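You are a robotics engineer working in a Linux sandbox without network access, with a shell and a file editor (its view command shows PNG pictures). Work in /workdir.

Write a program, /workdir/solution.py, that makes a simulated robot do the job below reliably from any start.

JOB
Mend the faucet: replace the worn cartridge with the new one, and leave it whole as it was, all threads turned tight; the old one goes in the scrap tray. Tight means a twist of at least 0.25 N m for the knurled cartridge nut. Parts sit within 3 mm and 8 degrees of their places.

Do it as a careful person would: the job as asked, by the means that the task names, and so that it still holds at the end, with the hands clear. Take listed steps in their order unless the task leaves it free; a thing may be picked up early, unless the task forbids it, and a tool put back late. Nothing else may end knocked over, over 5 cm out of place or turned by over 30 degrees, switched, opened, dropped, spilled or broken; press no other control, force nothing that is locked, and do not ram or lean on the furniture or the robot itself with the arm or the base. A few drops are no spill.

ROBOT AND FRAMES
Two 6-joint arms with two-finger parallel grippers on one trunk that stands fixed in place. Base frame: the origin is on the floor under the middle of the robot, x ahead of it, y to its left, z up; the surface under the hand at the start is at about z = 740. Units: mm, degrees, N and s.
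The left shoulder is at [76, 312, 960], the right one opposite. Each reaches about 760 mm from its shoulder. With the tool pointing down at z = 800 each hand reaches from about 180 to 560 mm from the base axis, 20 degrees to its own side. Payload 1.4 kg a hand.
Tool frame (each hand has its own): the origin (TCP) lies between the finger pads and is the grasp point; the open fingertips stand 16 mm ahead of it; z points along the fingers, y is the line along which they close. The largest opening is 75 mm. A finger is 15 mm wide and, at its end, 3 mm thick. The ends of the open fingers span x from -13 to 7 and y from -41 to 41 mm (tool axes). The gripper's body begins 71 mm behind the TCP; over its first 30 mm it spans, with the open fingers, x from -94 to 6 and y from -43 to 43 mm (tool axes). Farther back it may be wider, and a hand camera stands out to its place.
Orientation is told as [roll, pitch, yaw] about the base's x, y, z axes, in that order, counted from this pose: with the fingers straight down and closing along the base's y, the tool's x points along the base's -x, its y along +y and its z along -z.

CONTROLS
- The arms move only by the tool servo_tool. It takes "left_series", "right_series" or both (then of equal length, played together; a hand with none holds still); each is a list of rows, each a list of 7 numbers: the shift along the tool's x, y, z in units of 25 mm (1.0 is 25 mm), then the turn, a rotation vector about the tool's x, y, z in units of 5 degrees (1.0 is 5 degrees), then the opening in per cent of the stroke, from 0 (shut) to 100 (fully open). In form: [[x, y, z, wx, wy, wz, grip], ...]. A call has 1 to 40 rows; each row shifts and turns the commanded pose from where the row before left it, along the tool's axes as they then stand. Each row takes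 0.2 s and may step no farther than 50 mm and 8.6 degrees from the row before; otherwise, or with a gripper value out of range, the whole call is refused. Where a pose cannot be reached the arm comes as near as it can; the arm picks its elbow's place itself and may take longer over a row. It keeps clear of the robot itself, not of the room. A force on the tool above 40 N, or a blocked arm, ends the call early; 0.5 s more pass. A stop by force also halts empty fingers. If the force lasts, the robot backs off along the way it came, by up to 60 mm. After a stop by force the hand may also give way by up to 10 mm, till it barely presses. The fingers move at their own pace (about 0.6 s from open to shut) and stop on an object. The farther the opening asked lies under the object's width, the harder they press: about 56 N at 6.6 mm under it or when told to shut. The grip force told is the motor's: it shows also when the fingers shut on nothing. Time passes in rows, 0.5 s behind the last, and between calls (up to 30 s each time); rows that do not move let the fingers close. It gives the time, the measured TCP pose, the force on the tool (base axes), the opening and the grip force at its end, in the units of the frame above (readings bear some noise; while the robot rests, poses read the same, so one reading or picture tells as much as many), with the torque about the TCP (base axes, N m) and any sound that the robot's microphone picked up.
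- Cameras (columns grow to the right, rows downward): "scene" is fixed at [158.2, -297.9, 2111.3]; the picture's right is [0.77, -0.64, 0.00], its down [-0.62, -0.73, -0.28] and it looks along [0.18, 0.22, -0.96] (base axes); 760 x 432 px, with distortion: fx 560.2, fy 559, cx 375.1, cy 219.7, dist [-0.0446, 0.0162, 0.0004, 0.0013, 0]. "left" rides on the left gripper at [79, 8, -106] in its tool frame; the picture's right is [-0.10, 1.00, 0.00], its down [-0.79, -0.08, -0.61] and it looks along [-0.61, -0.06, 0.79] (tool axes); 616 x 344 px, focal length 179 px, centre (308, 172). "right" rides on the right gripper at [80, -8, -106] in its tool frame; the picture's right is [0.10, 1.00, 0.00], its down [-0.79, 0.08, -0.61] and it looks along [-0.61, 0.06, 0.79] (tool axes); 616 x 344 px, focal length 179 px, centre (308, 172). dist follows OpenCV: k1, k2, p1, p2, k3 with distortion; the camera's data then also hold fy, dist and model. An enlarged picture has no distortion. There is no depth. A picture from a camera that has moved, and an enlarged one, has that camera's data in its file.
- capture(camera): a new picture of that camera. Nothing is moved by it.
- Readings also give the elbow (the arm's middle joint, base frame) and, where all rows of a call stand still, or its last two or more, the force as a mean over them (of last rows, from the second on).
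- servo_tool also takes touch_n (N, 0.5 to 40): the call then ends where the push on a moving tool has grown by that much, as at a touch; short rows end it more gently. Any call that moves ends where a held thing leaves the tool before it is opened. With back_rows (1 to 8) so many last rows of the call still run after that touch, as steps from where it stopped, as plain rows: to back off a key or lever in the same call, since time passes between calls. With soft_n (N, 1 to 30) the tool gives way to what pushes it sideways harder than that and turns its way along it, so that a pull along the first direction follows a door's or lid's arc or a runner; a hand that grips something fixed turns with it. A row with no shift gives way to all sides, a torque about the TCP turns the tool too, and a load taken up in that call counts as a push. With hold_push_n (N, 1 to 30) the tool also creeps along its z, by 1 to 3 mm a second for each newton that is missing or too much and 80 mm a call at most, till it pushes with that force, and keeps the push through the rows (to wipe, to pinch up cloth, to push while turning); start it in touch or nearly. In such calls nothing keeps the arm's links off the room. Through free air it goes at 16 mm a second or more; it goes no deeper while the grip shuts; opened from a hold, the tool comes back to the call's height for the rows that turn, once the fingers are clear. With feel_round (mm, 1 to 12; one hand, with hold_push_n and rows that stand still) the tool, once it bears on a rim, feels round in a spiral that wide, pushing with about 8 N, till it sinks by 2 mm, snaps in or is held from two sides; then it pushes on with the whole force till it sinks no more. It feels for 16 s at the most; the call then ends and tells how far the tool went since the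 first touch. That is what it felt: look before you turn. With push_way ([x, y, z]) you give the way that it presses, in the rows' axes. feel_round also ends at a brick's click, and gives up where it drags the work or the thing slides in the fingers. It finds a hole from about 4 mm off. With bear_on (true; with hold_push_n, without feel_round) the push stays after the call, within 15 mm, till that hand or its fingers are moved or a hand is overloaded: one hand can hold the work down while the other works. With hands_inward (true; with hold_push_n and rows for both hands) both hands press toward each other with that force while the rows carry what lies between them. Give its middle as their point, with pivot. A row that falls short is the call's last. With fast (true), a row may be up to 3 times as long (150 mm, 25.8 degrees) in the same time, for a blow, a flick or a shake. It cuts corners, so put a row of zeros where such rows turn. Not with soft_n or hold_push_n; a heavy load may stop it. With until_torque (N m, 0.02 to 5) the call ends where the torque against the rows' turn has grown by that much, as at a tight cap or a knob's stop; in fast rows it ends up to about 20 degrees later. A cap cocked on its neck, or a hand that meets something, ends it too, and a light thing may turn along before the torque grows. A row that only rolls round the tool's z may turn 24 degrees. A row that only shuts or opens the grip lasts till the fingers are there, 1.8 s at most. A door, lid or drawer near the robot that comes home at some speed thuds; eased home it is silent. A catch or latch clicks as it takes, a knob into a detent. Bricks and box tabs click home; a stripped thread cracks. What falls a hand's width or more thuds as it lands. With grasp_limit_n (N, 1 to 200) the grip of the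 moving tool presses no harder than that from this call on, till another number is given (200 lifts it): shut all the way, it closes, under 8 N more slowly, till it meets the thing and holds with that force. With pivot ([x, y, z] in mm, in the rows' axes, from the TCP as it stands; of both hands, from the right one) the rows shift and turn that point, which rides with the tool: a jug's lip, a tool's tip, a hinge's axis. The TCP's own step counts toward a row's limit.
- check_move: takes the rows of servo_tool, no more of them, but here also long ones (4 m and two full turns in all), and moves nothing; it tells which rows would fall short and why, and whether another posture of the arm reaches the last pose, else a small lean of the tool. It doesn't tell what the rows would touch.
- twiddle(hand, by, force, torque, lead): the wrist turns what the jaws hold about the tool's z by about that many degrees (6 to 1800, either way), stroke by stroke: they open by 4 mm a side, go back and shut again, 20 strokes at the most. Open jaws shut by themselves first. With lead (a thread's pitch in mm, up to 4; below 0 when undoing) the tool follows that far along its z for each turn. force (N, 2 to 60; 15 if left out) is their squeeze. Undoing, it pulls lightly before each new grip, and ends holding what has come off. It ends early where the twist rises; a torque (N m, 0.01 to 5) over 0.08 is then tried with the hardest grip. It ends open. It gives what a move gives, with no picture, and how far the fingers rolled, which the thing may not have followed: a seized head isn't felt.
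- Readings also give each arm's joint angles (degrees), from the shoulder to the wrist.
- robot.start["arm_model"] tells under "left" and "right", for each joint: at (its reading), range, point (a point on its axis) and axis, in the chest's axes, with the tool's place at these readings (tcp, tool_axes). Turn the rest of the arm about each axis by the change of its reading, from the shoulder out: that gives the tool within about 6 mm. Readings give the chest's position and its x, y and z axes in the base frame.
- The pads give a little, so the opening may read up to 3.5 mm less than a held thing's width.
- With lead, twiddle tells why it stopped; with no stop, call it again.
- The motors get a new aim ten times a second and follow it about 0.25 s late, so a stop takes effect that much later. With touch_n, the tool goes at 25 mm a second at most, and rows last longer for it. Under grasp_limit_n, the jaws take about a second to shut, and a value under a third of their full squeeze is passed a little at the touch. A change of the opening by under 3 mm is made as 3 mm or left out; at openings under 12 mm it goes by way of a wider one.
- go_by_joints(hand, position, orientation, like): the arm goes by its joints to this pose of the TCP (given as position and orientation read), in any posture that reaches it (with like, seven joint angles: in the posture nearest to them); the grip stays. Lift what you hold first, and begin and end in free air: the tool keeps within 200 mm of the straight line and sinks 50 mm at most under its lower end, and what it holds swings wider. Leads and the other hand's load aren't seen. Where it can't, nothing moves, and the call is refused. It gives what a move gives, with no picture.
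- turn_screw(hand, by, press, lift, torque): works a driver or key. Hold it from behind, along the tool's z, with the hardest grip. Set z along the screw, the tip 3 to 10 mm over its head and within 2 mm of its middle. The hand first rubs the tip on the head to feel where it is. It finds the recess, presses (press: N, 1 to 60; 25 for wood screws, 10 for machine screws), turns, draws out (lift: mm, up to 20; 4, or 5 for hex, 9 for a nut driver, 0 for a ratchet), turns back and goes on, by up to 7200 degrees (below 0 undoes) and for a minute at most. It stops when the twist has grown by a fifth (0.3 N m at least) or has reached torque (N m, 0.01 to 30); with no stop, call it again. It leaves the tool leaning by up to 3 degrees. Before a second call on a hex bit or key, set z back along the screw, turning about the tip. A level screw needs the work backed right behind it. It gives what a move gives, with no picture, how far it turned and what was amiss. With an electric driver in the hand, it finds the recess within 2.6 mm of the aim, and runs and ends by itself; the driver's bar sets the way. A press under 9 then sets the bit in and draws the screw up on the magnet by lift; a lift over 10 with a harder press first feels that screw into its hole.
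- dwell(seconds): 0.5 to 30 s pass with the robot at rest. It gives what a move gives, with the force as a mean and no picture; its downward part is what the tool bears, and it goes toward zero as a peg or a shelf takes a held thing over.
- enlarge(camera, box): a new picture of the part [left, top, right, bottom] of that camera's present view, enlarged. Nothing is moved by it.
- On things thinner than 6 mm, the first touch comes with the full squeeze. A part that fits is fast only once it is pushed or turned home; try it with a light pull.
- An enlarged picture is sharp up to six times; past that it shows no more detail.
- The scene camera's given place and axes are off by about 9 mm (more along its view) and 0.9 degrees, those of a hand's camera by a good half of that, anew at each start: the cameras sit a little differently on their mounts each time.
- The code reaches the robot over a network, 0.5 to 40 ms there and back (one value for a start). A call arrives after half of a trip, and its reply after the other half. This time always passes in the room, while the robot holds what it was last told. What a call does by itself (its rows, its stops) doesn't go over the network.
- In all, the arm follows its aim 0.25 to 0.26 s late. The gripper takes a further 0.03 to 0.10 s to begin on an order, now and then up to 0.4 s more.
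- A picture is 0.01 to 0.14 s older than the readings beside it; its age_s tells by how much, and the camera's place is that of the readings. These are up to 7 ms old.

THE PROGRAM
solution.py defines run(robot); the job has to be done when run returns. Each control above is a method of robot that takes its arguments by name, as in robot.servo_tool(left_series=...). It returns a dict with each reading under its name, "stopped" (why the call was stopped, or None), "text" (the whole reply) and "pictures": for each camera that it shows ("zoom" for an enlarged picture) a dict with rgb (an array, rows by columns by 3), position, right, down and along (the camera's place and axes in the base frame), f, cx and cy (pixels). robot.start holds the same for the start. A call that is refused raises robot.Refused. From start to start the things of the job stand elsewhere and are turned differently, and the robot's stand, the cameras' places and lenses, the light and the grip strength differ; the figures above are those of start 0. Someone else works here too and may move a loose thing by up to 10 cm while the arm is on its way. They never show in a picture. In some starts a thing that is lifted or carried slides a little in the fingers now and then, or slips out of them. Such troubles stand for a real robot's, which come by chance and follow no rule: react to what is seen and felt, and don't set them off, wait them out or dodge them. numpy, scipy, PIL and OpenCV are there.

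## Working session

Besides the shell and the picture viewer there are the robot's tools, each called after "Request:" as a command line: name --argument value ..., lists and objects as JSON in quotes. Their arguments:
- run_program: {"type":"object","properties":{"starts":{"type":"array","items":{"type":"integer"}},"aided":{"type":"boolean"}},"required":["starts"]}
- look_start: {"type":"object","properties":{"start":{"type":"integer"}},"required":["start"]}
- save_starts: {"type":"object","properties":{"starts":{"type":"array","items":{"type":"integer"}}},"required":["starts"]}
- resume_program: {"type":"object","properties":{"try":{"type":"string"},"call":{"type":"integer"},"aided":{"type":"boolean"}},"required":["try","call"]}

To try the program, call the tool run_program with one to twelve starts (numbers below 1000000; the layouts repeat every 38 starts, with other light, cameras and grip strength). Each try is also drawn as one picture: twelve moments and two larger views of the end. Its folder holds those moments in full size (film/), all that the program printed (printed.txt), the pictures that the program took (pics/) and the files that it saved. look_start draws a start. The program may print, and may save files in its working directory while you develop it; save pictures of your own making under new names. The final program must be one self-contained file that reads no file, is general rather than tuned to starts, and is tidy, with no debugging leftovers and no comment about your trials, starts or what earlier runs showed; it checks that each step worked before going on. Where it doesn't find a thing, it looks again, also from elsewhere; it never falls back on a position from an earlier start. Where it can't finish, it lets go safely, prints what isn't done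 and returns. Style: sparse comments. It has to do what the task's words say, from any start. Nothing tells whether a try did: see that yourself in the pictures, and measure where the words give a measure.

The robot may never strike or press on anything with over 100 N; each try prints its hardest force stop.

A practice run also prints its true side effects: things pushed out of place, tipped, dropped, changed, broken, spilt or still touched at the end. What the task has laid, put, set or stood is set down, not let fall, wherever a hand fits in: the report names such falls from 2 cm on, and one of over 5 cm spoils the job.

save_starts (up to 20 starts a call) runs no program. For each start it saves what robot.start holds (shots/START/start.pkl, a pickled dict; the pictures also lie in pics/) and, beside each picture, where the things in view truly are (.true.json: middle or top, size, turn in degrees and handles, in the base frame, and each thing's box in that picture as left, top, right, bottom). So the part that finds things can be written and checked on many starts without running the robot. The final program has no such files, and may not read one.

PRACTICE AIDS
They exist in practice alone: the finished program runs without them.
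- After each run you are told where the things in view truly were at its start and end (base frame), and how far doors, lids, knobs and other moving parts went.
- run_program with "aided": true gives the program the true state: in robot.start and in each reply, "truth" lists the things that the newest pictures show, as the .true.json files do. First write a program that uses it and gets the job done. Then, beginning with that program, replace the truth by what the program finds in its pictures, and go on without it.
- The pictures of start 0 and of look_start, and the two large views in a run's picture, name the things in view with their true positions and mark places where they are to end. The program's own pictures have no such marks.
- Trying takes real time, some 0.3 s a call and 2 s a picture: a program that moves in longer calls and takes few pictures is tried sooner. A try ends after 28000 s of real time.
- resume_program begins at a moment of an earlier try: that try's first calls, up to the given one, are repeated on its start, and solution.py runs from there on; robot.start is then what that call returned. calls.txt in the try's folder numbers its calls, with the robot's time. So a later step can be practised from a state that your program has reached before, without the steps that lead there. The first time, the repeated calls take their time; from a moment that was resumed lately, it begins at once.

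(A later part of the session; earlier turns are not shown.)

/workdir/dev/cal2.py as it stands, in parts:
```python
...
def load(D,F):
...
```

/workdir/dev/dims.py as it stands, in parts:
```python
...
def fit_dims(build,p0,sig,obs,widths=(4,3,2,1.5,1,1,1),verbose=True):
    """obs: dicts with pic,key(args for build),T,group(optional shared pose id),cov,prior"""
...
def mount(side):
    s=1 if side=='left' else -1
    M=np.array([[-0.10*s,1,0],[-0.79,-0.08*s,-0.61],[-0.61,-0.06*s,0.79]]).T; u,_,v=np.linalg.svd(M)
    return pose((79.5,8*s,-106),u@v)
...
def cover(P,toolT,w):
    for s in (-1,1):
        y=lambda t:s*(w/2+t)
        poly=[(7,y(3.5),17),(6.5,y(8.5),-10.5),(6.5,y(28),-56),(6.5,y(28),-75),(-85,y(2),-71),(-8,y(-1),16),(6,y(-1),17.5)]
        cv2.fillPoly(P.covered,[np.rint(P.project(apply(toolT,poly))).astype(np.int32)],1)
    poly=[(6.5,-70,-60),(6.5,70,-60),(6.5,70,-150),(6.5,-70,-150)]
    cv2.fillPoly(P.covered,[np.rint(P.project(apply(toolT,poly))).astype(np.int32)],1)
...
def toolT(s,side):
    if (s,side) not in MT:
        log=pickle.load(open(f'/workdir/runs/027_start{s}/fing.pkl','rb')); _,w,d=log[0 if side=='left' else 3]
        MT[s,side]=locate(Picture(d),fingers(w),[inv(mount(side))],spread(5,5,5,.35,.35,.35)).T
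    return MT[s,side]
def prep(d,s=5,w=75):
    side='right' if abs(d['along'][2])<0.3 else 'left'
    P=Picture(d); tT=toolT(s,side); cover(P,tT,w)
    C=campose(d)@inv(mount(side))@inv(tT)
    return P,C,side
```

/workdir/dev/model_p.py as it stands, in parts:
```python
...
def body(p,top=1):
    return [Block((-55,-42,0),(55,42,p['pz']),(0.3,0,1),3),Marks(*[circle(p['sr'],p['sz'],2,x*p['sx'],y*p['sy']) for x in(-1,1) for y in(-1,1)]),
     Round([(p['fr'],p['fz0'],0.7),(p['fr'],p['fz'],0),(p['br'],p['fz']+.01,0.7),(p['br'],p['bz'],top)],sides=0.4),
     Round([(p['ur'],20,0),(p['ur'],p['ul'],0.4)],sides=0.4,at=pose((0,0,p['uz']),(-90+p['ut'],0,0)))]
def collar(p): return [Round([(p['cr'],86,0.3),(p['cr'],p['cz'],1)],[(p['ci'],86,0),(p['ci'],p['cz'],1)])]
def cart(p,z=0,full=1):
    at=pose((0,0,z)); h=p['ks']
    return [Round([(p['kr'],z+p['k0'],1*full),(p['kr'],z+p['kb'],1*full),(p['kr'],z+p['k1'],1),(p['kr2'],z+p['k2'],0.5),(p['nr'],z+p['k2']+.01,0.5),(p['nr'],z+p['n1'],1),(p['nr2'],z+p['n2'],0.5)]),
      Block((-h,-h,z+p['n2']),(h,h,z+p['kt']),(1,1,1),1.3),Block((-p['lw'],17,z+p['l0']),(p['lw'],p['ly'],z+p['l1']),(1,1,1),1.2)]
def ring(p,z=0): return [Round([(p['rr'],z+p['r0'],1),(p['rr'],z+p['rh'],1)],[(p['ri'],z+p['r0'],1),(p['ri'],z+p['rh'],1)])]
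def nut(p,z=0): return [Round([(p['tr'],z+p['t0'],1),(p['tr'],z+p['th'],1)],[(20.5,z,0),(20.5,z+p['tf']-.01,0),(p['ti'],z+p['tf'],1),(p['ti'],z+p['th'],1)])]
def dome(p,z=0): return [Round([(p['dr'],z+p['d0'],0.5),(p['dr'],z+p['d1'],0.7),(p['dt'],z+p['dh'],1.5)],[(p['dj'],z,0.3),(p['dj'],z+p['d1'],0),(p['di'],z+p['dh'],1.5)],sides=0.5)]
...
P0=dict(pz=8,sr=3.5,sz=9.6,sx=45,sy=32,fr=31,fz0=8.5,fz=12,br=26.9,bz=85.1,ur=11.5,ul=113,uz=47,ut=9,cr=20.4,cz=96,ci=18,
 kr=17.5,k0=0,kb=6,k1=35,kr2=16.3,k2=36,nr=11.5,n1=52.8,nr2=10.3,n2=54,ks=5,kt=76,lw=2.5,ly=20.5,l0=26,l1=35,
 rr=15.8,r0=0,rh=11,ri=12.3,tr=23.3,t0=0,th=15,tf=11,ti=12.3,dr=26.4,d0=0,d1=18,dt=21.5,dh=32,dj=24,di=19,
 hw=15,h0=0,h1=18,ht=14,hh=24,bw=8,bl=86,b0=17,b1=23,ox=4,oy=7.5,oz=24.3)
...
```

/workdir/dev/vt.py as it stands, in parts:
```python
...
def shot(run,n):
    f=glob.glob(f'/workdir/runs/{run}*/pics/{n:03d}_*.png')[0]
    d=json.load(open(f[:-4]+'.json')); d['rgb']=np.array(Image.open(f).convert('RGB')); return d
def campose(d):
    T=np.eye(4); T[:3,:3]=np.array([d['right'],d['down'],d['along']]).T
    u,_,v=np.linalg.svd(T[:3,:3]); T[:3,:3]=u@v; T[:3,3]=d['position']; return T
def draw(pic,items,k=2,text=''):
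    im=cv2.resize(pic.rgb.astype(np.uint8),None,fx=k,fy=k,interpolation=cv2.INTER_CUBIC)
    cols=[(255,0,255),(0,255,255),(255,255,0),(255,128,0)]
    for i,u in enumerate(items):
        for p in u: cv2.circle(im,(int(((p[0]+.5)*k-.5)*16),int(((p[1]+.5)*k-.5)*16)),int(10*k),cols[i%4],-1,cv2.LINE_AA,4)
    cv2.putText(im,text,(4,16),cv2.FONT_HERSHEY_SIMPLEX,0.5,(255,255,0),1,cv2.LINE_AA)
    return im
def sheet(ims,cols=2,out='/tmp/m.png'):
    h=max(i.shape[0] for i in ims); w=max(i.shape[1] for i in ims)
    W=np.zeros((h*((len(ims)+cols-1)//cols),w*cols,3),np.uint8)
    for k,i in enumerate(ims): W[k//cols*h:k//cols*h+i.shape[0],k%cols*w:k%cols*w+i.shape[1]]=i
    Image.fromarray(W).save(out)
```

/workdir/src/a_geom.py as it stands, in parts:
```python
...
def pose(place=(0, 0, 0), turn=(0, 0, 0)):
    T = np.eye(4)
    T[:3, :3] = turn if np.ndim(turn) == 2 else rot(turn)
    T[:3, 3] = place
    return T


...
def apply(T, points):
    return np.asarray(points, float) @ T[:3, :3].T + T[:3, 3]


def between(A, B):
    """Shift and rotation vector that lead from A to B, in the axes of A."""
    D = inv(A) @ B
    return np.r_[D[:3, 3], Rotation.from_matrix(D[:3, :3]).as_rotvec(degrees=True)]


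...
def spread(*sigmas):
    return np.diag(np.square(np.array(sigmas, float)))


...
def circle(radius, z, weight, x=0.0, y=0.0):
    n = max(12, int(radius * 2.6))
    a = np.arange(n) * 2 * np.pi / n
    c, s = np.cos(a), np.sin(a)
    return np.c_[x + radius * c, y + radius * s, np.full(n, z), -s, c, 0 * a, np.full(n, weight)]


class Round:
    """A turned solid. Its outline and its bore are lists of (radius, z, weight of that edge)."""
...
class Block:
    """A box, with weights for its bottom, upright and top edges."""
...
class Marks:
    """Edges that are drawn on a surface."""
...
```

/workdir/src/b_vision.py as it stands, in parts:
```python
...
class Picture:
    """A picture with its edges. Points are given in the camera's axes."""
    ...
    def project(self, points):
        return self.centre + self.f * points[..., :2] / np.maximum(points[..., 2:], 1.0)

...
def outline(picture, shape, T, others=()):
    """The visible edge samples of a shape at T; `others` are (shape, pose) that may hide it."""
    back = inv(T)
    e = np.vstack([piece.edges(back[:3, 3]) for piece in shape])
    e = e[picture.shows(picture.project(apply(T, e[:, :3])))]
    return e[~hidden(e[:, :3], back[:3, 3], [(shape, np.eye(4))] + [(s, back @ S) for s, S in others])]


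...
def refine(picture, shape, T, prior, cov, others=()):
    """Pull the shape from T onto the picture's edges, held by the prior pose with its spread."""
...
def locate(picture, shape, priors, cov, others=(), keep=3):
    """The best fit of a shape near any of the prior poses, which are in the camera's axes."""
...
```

View /tmp/m.png

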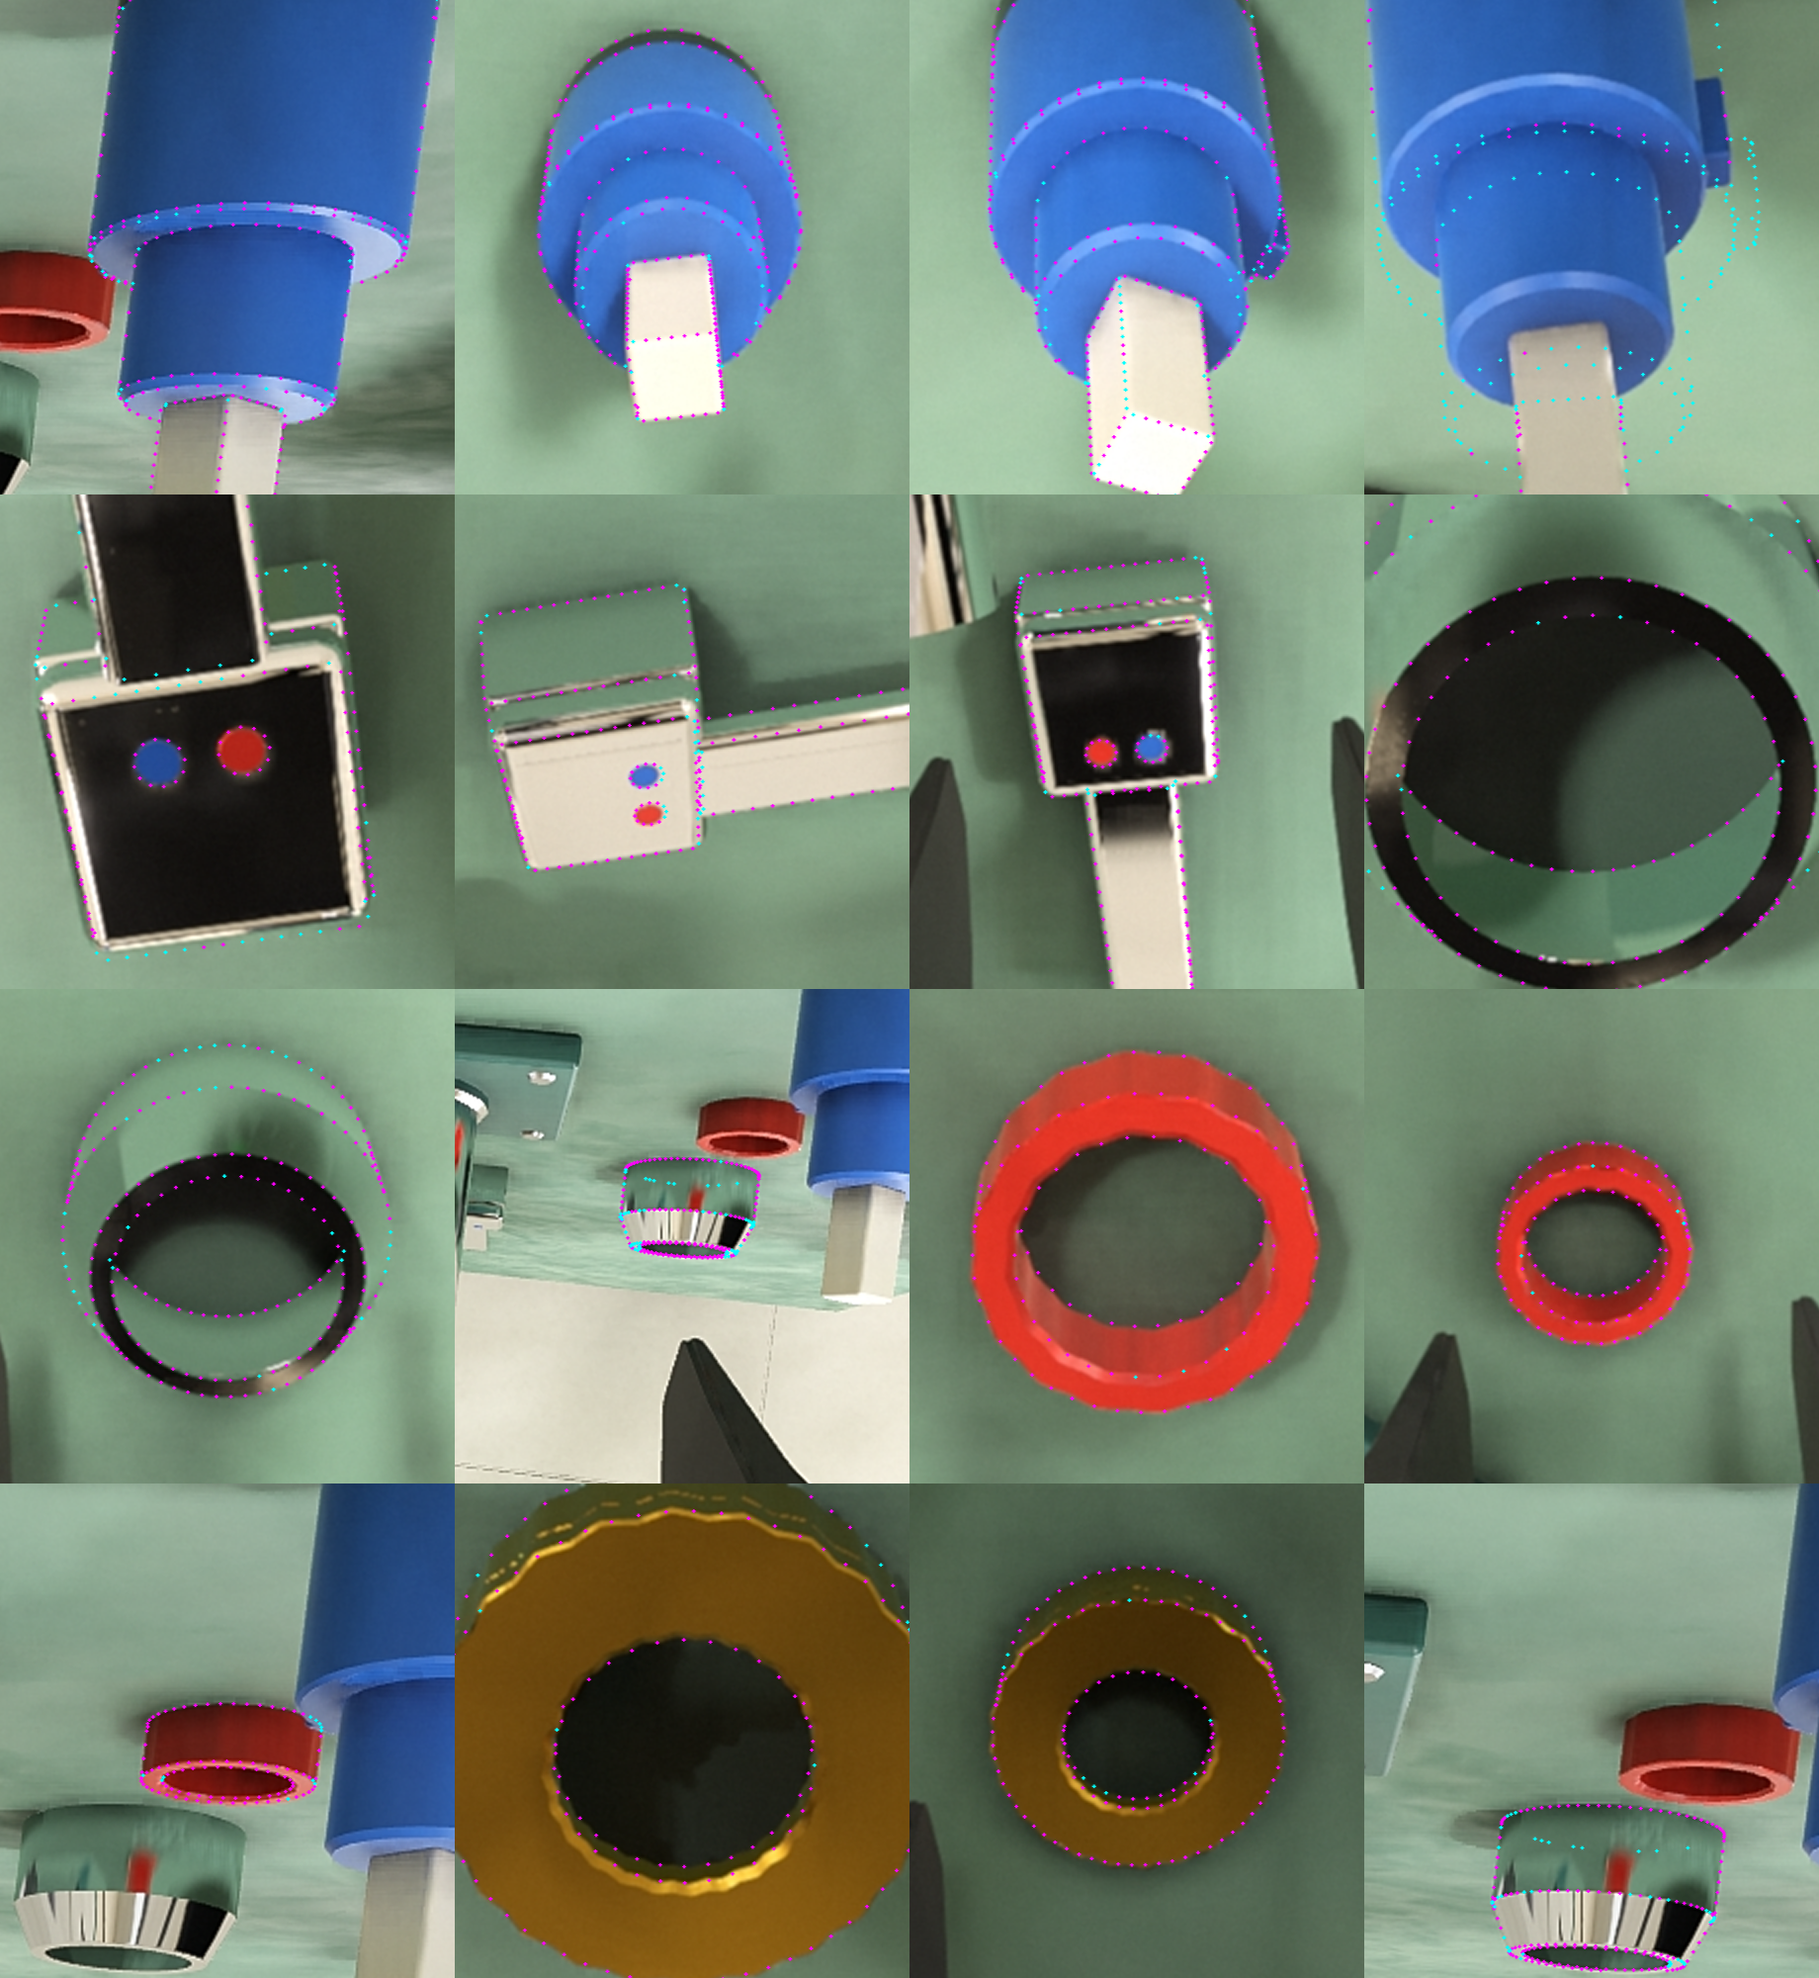

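```bash
cd /workdir && cat > /tmp/t5.py <<'E'
import sys; sys.path.insert(0,'/workdir/dev')
from model_p import *
P0.update(kb=6.8,k1=34.8,kr2=16.5,k2=35.9,nr=11.9,n1=52.7,nr2=11,n2=53.9,ks=4.9,kt=75.6,ly=20,l1=35,rr=16.3,ri=12.4,tr=23.7,tf=11.6,ti=12.4,dr=26.7,d1=20,dt=21.2,dj=24.5,di=17.9,h1=16.6,hh=23.3,bw=7.5,b0=18,b1=22.5,oy=6.6,oz=23.6)
B=dict(cart=cart,ring=ring,nut=nut,dome=dome,lever=lever,
 Fempty=lambda p:body(p)+collar(p),Fcart=lambda p:body(p)+collar(p)+cart(p,62,0),Fnut=lambda p:body(p)+collar(p)+cart(p,62,0)+nut(p,88),
 Fring=lambda p:body(p)+collar(p)+cart(p,62,0)+nut(p,88)+ring(p,103),Fdome=lambda p:body(p,0)+cart(p,62,0)+nut(p,88)+ring(p,103)+dome(p,86))
def build(p,k): return B[k](p)
F=(425,230)
L=[('015',n,'Fempty',F,0) for n in (314,316,318,320,321)]+[('014',289,'Fcart',F,0),('014',278,'Fcart',F,0),('018',413,'Fcart',F,0),('012',117,'Fnut',F,0),('012',123,'Fnut',F,0),
('011',87,'Fring',F,0),('011',93,'Fring',F,0),('010',56,'Fdome',F,0),('010',63,'Fdome',F,0),('009',41,'Fdome',F,0),
('015',322,'cart',(315,111),-31),('015',326,'cart',(315,111),-31),('015',330,'cart',(315,111),-31),('015',335,'cart',(315,111),-31),
('015',348,'dome',(311,341),0),('011',84,'dome',(311,341),0),
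('015',352,'ring',(310,248),0),('012',114,'ring',(310,248),0),('015',322,'ring',(310,248),0),('015',357,'nut',(512,338),0),('014',285,'nut',(512,338),0),('015',322,'dome',(311,341),0)]
obs=[]
for run,n,k,xy,yaw in L:
    d=shot(run,n); P,C,side=prep(d,w=75 if run in('015','010','011','012') else 55)
    T=inv(C)@(pose((*xy,740),(0,0,yaw)) if side=='left' else pose((425,230,740))@pose((-0.4,7.3,8.2),(.9,1.85,-3.15))@pose((xy[0]-425,xy[1]-230,0),(0,0,yaw)))
    if side=='left': T=T@pose((0,0,-2),(0,0,2.1))
    cov=spread(4,4,3,1,1,1.5)
    obs.append(dict(pic=P,key=k,T=locate(P,build(P0,k),[T],cov).T,prior=T,cov=cov,tag=n))
sig={k:.3 for k in P0}; sig.update({k:.001 for k in ['k0','r0','t0','d0','h0','hw','kr2','nr2']+list(P0)[-13:]}); sig.update(uz=2,ut=2,ul=2,fr=1)
p=fit_dims(build,P0,sig,obs,(2,2,1.5,1.5,1,1,1),verbose=False)
print({k:round(v,2) for k,v in p.items() if sig.get(k)!=.001})
for o in obs: print(o['tag'],between(o['prior'],o['T']),round(o['match'],2))
ims=[]
for o in obs[:16]:
    im=draw(o['pic'],[o['u'][o['met']>.4],o['u'][o['met']<=.4]],1.5); c=np.median(o['u'],0)*1.5
    x=int(np.clip(c[0]-230,0,im.shape[1]-460)); ims.append(im[:,x:x+460])
sheet(ims,4)
E
time python3 /tmp/t5.py
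```

```text
{'pz': 8.18, 'sr': 3.61, 'sz': 9.64, 'sx': 45.07, 'sy': 32.24, 'fr': 30.04, 'fz0': 9.35, 'fz': 11.28, 'br': 26.79, 'bz': 85.65, 'ur': 11.16, 'ul': 114.32, 'uz': 43.13, 'ut': 9.88, 'cr': 20.52, 'cz': 95.72, 'ci': 17.93, 'kr': 17.52, 'kb': 7.1, 'k1': 35.22, 'k2': 35.62, 'nr': 12.01, 'n1': 53.01, 'n2': 54.09, 'ks': 4.87, 'kt': 75.61, 'lw': 2.47, 'ly': 19.79, 'l0': 26.0, 'l1': 34.81, 'rr': 16.58, 'rh': 10.54, 'ri': 12.59, 'tr': 23.85, 'th': 14.72, 'tf': 11.47, 'ti': 12.39, 'dr': 26.85, 'd1': 20.36, 'dt': 21.27, 'dh': 32.08, 'dj': 24.67, 'di': 17.9}
314 [ 1.51  0.13  0.17 -0.21 -0.    0.  ] 0.71
316 [-0.89 -1.56  0.04 -0.01  0.38  0.02] 0.67
318 [-1.72 -1.74  0.29 -0.68 -0.26  0.09] 0.7
320 [-0.41 -3.32  0.9  -1.31  0.01  0.21] 0.65
321 [-0.08  1.25  0.2   0.72  0.05  0.14] 0.62
289 [ 1.95 -0.11  1.7  -0.28 -0.23 -0.04] 0.7
278 [-0.15 -3.43  0.12 -0.57  0.21 -1.62] 0.65
413 [ 0.05 -0.09  1.76 -0.16  0.29  0.45] 0.67
117 [-0.11 -1.27  1.09 -0.21  0.27  0.36] 0.71
123 [ 0.49 -1.34  1.03 -0.15  0.14  0.4 ] 0.68
87 [-0.38  0.2   1.03 -0.18  0.3   0.65] 0.7
93 [ 0.64 -1.12  0.58 -0.12  0.17  0.34] 0.67
56 [ 0.48  1.1   1.02 -0.2   0.16  0.39] 0.67
63 [ 0.75 -0.23  1.46 -0.17  0.09  0.32] 0.67
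41 [-1.7  -1.86  0.36  0.11  0.84 -2.2 ] 0.56
322 [ 0.8  -2.33 -0.14  0.72  1.44  1.14] 0.7
326 [ 1.17 -4.16  2.84 -0.01 -0.15  0.1 ] 0.74
330 [ 2.56 -5.79  1.94 -0.91 -1.13  0.5 ] 0.69
335 [ 5.64 -9.8  -8.74 -0.33  0.44  2.16] 0.36
348 [ 0.25  0.27  0.74  0.23 -0.11 -0.  ] 0.75
84 [ 0.22  1.35  1.25  0.21  0.15 -0.  ] 0.72
352 [-0.45 -1.79 -0.32 -0.32  0.09 -0.  ] 0.77
114 [ 2.9   1.14 -0.64  0.24  0.09  0.  ] 0.79
322 [-2.11 -1.24  0.73 -0.07  0.16 -0.  ] 0.74
357 [-1.37  1.78  1.05 -0.33 -0.39 -0.  ] 0.75
285 [ 0.95  1.85  1.49  0.13 -0.13  0.  ] 0.76
322 [-2.55 -4.45  2.09 -0.63  0.36 -0.  ] 0.7
real	0m22.941s
user	0m38.254s
sys	0m0.666s
```

View /tmp/m.png

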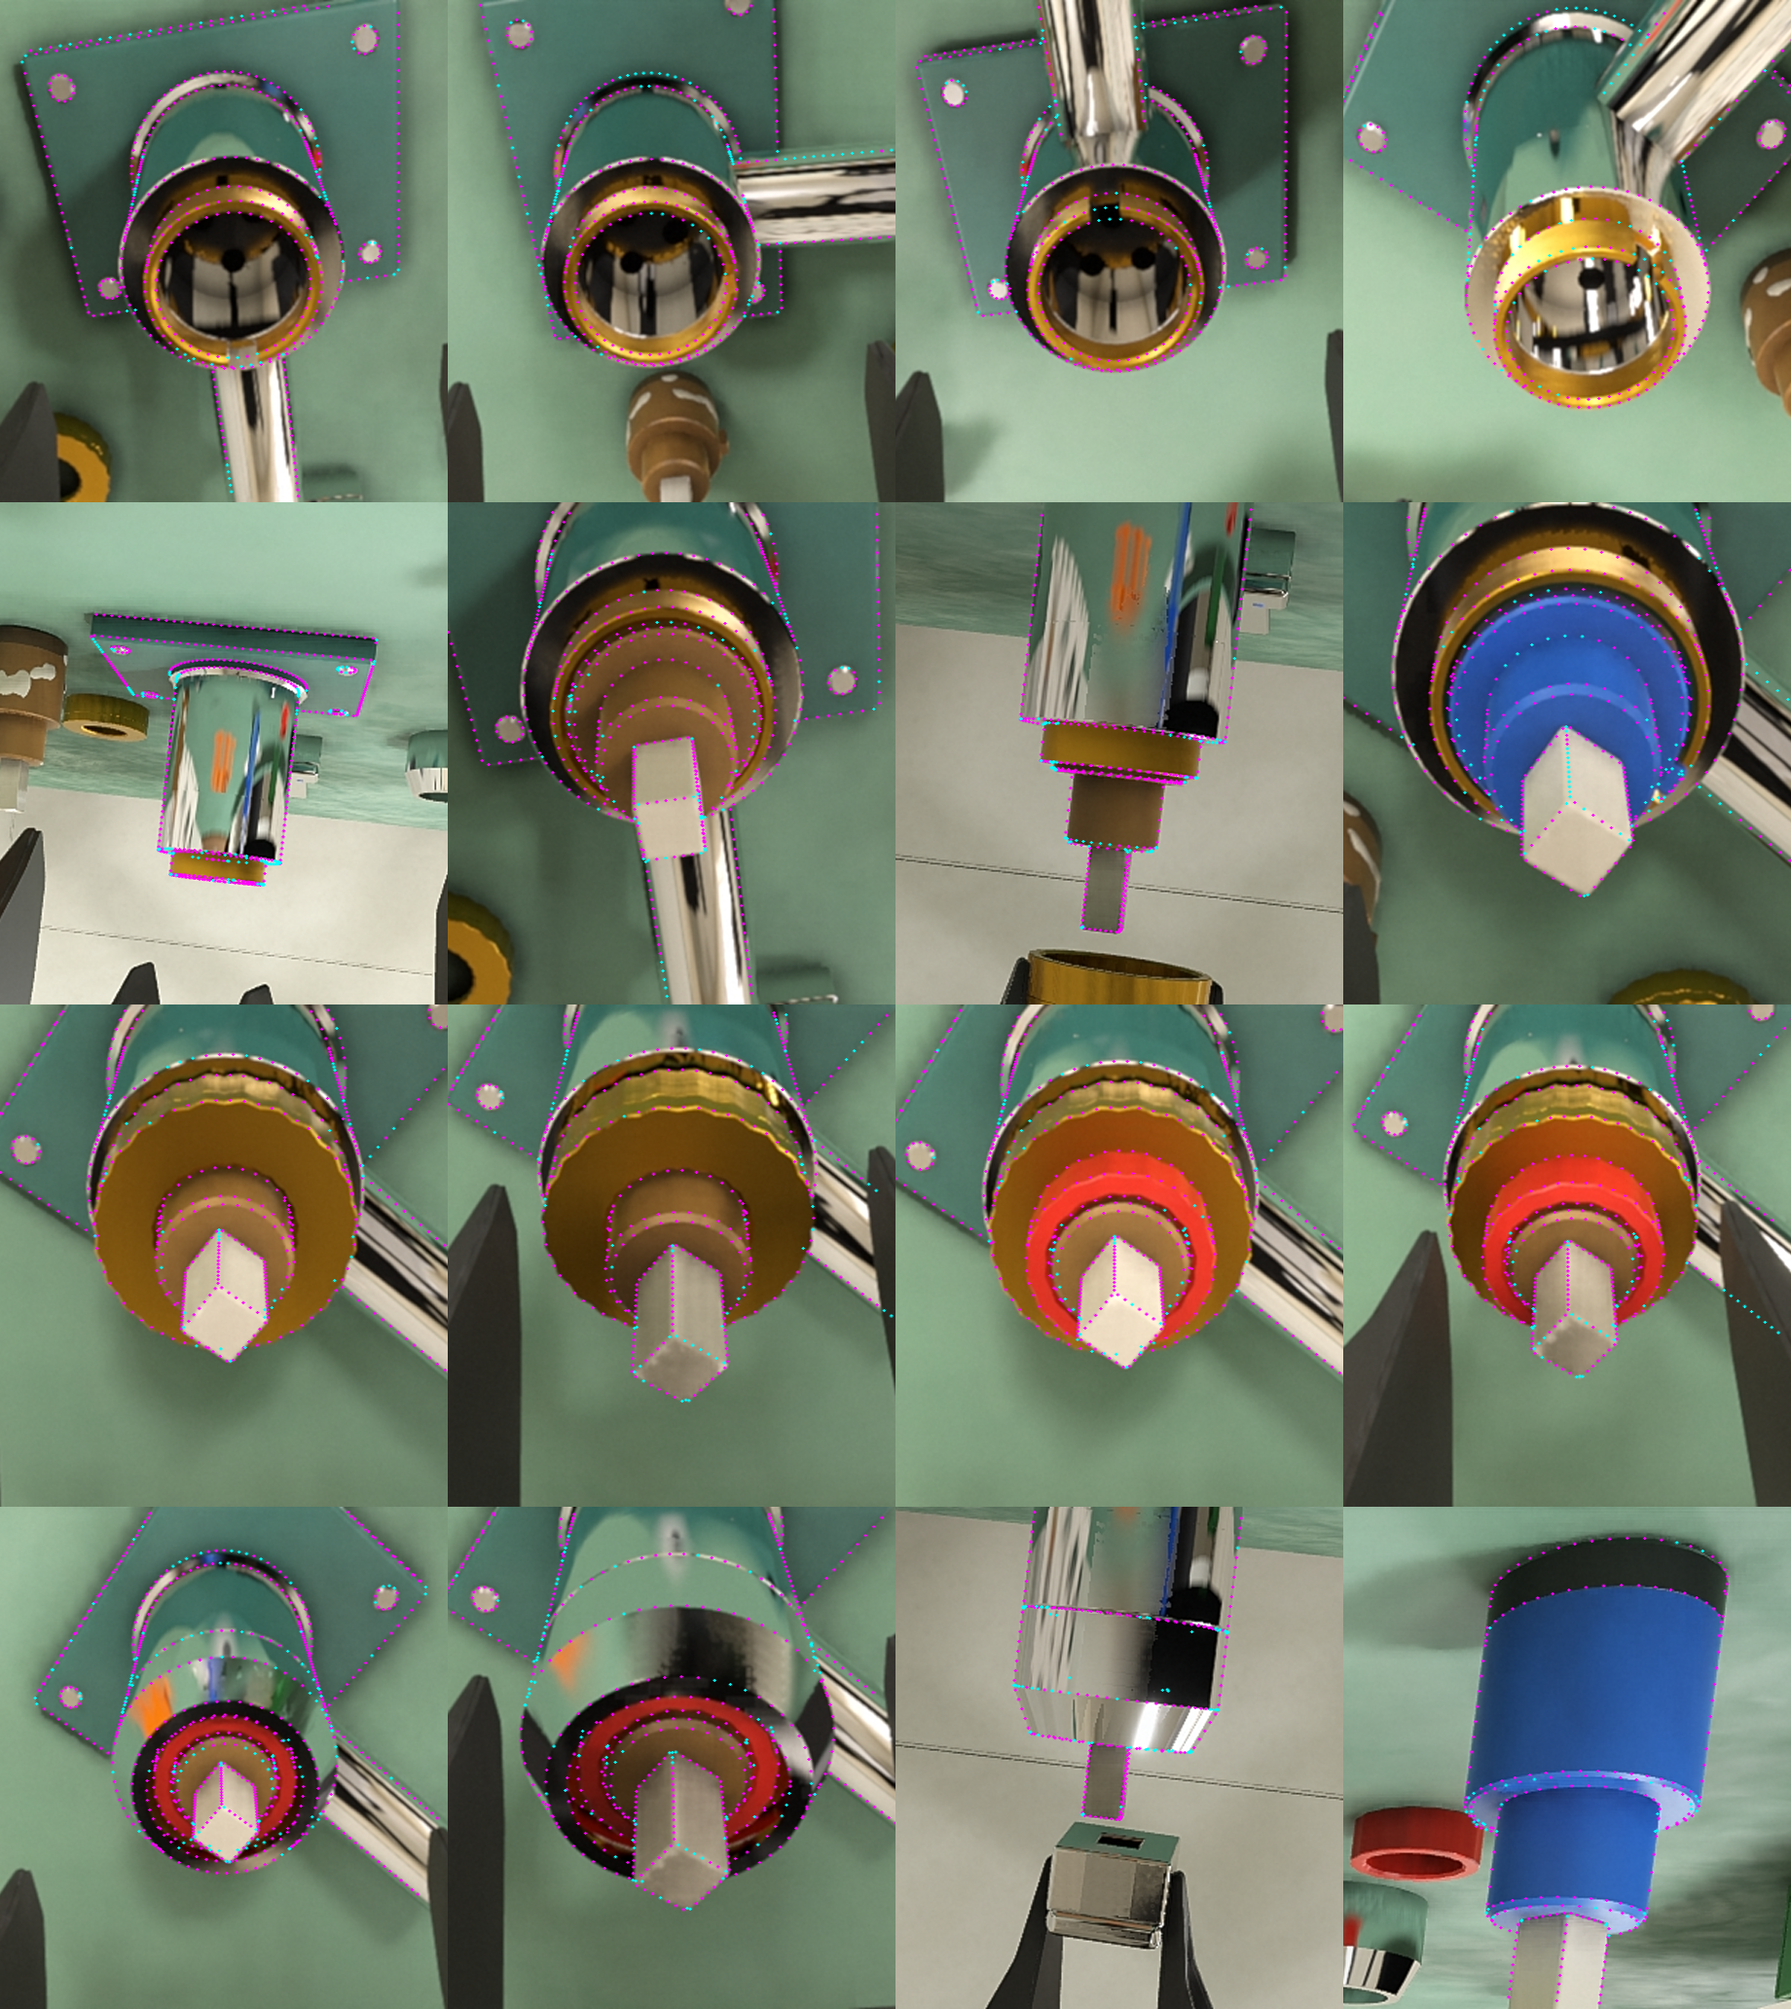

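```bash
cd /workdir && cat > src/c_parts.py <<'E'

# ---------------------------------------------------------------- the faucet and its parts
# Each has its origin in the middle of its foot; spout, lug and blade point along its y.

BODY = [
    Block((-55, -42, 0), (55, 42, 8.2), (0.3, 0, 1), 3),
    Marks(*[circle(3.6, 9.6, 2, x, y) for x in (-45.05, 45.05) for y in (-32.2, 32.2)]),
    Round([(30.1, 9.3, 0.5), (30.1, 11.3, 0), (26.8, 11.31, 0.7), (26.8, 85.65, 1)], sides=0.4),
    Round([(20.5, 86, 0.3), (20.5, 95.7, 1)], [(17.9, 86, 0), (17.9, 95.7, 1)]),
    Round([(12, 20, 0), (12, 114, 0.2)], sides=0.2, at=pose((0, 0, 44.5), (-80, 0, 0)))]
STEM = Block((-4.9, -4.9, 54.1), (4.9, 4.9, 75.7), (1, 1, 1), 1.3)
BARREL = Round([(17.5, 0, 1), (17.5, 7.1, 1), (17.5, 35.1, 1), (16.5, 35.8, 0.3), (12, 35.81, 0.5), (12, 53, 1), (11, 54.1, 0.5)])
LUG = Block((-2.5, 17, 26), (2.5, 19.9, 34.9), (1, 1, 1), 1.2)
RING = [Round([(16.55, 0, 1), (16.55, 10.55, 1)], [(12.6, 0, 1), (12.6, 10.55, 1)])]
NUT = [Round([(23.85, 0, 0.7), (23.85, 14.7, 1)], [(20.6, 0, 0.5), (20.6, 11.4, 0), (12.4, 11.5, 1), (12.4, 14.7, 1)])]
DOME = [Round([(26.85, 0, 0.5), (26.85, 20.3, 0.7), (21.3, 32, 1.5)], [(24.7, 0, 0.5), (24.7, 20.3, 0), (17.9, 32, 1.5)], sides=0.5)]
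LEVER = [
    Block((-15, -15, 0), (15, 15, 16.6), (1, 0.7, 0.5)),
    Block((-14.2, -14.2, 16.6), (14.2, 14.2, 23.3), (0, 0, 0.8)),
    Block((-7.6, 15, 18), (7.6, 86, 22.5), (0.4, 0, 0.6), 3),
    Marks(*[circle(2.45, 23.6, 2, x, 6.7) for x in (-4.05, 4.05)])]


class Placed:
    """A piece of a shape, set at a pose within a larger shape."""

    def __init__(self, piece, at):
        self.piece, self.at, self.back = piece, at, inv(at)

    def edges(self, eye):
        e = self.piece.edges(apply(self.back, eye))
        return np.c_[apply(self.at, e[:, :3]), e[:, 3:6] @ self.at[:3, :3].T, e[:, 6]]

    def contains(self, points, skin=0.25):
        return self.piece.contains(apply(self.back, points), skin)

E
cat > /tmp/t6.py <<'E'
import sys; sys.path.insert(0,'/workdir/dev')
from dims import *
exec(open('src/c_parts.py').read())
pl=lambda sh,T:[Placed(s,T) for s in sh]
FULL=BODY+pl(DOME,pose((0,0,86)))+pl(RING,pose((0,0,103)))+pl(NUT,pose((0,0,88)))
LV=pose((0,0,121),(-3,0,0))
out={}
for s in (5,6):
    st,log=pickle.load(open(f'runs/005_start{s}/cal.pkl','rb')); R=[]; ims=[]
    for d,p in log:
        P=Picture(p); tT=toolT(s,'left'); cover(P,tT,75); C=campose(p)@inv(mount('left'))@inv(tT)
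        T=inv(C)@pose((425,230,740))
        f=locate(P,FULL+pl(LEVER,LV),[T],spread(6,6,4,1.5,1.5,2.5))
        f=refine(P,FULL,f.T,T,spread(6,6,4,1.5,1.5,2.5),[(LEVER,f.T@LV)])
        R.append((d,inv(tT)@f.T,f.cov,f.match)); ims.append(draw(P,[P.project(apply(f.T,outline(P,FULL,f.T,[(LEVER,f.T@LV)])[:,:3]))],1))
        print(s,between(T,f.T),round(f.match,2),np.sqrt(np.diag(f.cov)))
    out[s]=({k:v for k,v in st.items() if k!='pictures'},R)
pickle.dump(out,open('/tmp/calfit.pkl','wb')); sheet(ims[::5],3)
E
time python3 /tmp/t6.py | awk 'NR%3==0'
```

```text
5 [-1.07 -3.82 -1.24 -0.5   0.02  2.27] 0.55 [0.21 0.19 0.81 0.13 0.14 0.23]
5 [-0.36 -0.29  0.33 -0.28 -0.35  2.13] 0.57 [0.24 0.42 1.35 0.21 0.19 0.34]
5 [ 1.93  1.5  -1.46 -0.29  0.43  2.59] 0.55 [0.23 0.21 0.88 0.13 0.14 0.25]
5 [-0.92 -1.33 -1.82 -0.45  0.05  2.34] 0.61 [0.17 0.26 0.76 0.19 0.12 0.22]
5 [ 0.96  2.27 -1.54 -0.02 -0.01  2.17] 0.59 [0.2  0.19 0.84 0.12 0.13 0.21]
5 [ 1.08  0.17 -0.45 -0.34  0.38  2.14] 0.63 [0.18 0.19 0.79 0.12 0.12 0.2 ]
5 [ 0.25 -0.48 -1.33 -0.08 -0.08  1.92] 0.63 [0.17 0.27 0.72 0.14 0.12 0.21]
5 [ 3.55 -1.27 -0.77 -0.52 -0.41  2.56] 0.54 [0.22 0.22 0.76 0.13 0.15 0.22]
5 [ 0.5  -4.93 -1.19 -0.82 -0.07  2.26] 0.55 [0.22 0.18 0.7  0.12 0.14 0.22]
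5 [-0.88 -2.68 -2.04 -0.45 -0.51  2.06] 0.59 [0.18 0.2  0.81 0.17 0.13 0.22]
6 [ 4.19 -7.6  -1.16 -0.95 -1.23  1.3 ] 0.58 [0.21 0.18 0.84 0.12 0.14 0.23]
6 [ 5.19 -5.43  0.39 -0.75 -1.52  1.42] 0.6 [0.24 0.44 1.36 0.21 0.19 0.33]
6 [ 7.31 -1.09  0.71 -0.77 -1.3   1.52] 0.6 [0.22 0.18 0.86 0.12 0.13 0.23]
6 [ 3.66 -4.73 -1.84 -0.8  -1.12  1.51] 0.65 [0.17 0.25 0.74 0.18 0.12 0.22]
6 [ 4.02 -1.76 -0.87 -0.65 -0.99  1.79] 0.61 [0.2  0.19 0.81 0.12 0.13 0.21]
6 [ 6.73 -2.47  0.72 -0.88 -1.28  1.52] 0.66 [0.17 0.19 0.75 0.12 0.11 0.19]
6 [ 4.05 -5.42 -0.88 -0.81 -1.09  1.38] 0.65 [0.17 0.26 0.68 0.14 0.12 0.21]
6 [ 8.27 -3.25  0.77 -0.78 -1.61  1.78] 0.58 [0.21 0.21 0.71 0.12 0.14 0.22]
6 [ 6.16 -7.49  0.22 -1.11 -1.41  1.19] 0.58 [0.21 0.17 0.66 0.12 0.14 0.21]
6 [ 3.68 -8.06 -1.95 -1.05 -1.41  1.12] 0.63 [0.18 0.2  0.78 0.16 0.12 0.22]
real	0m36.282s
user	0m45.612s
sys	0m0.695s
```

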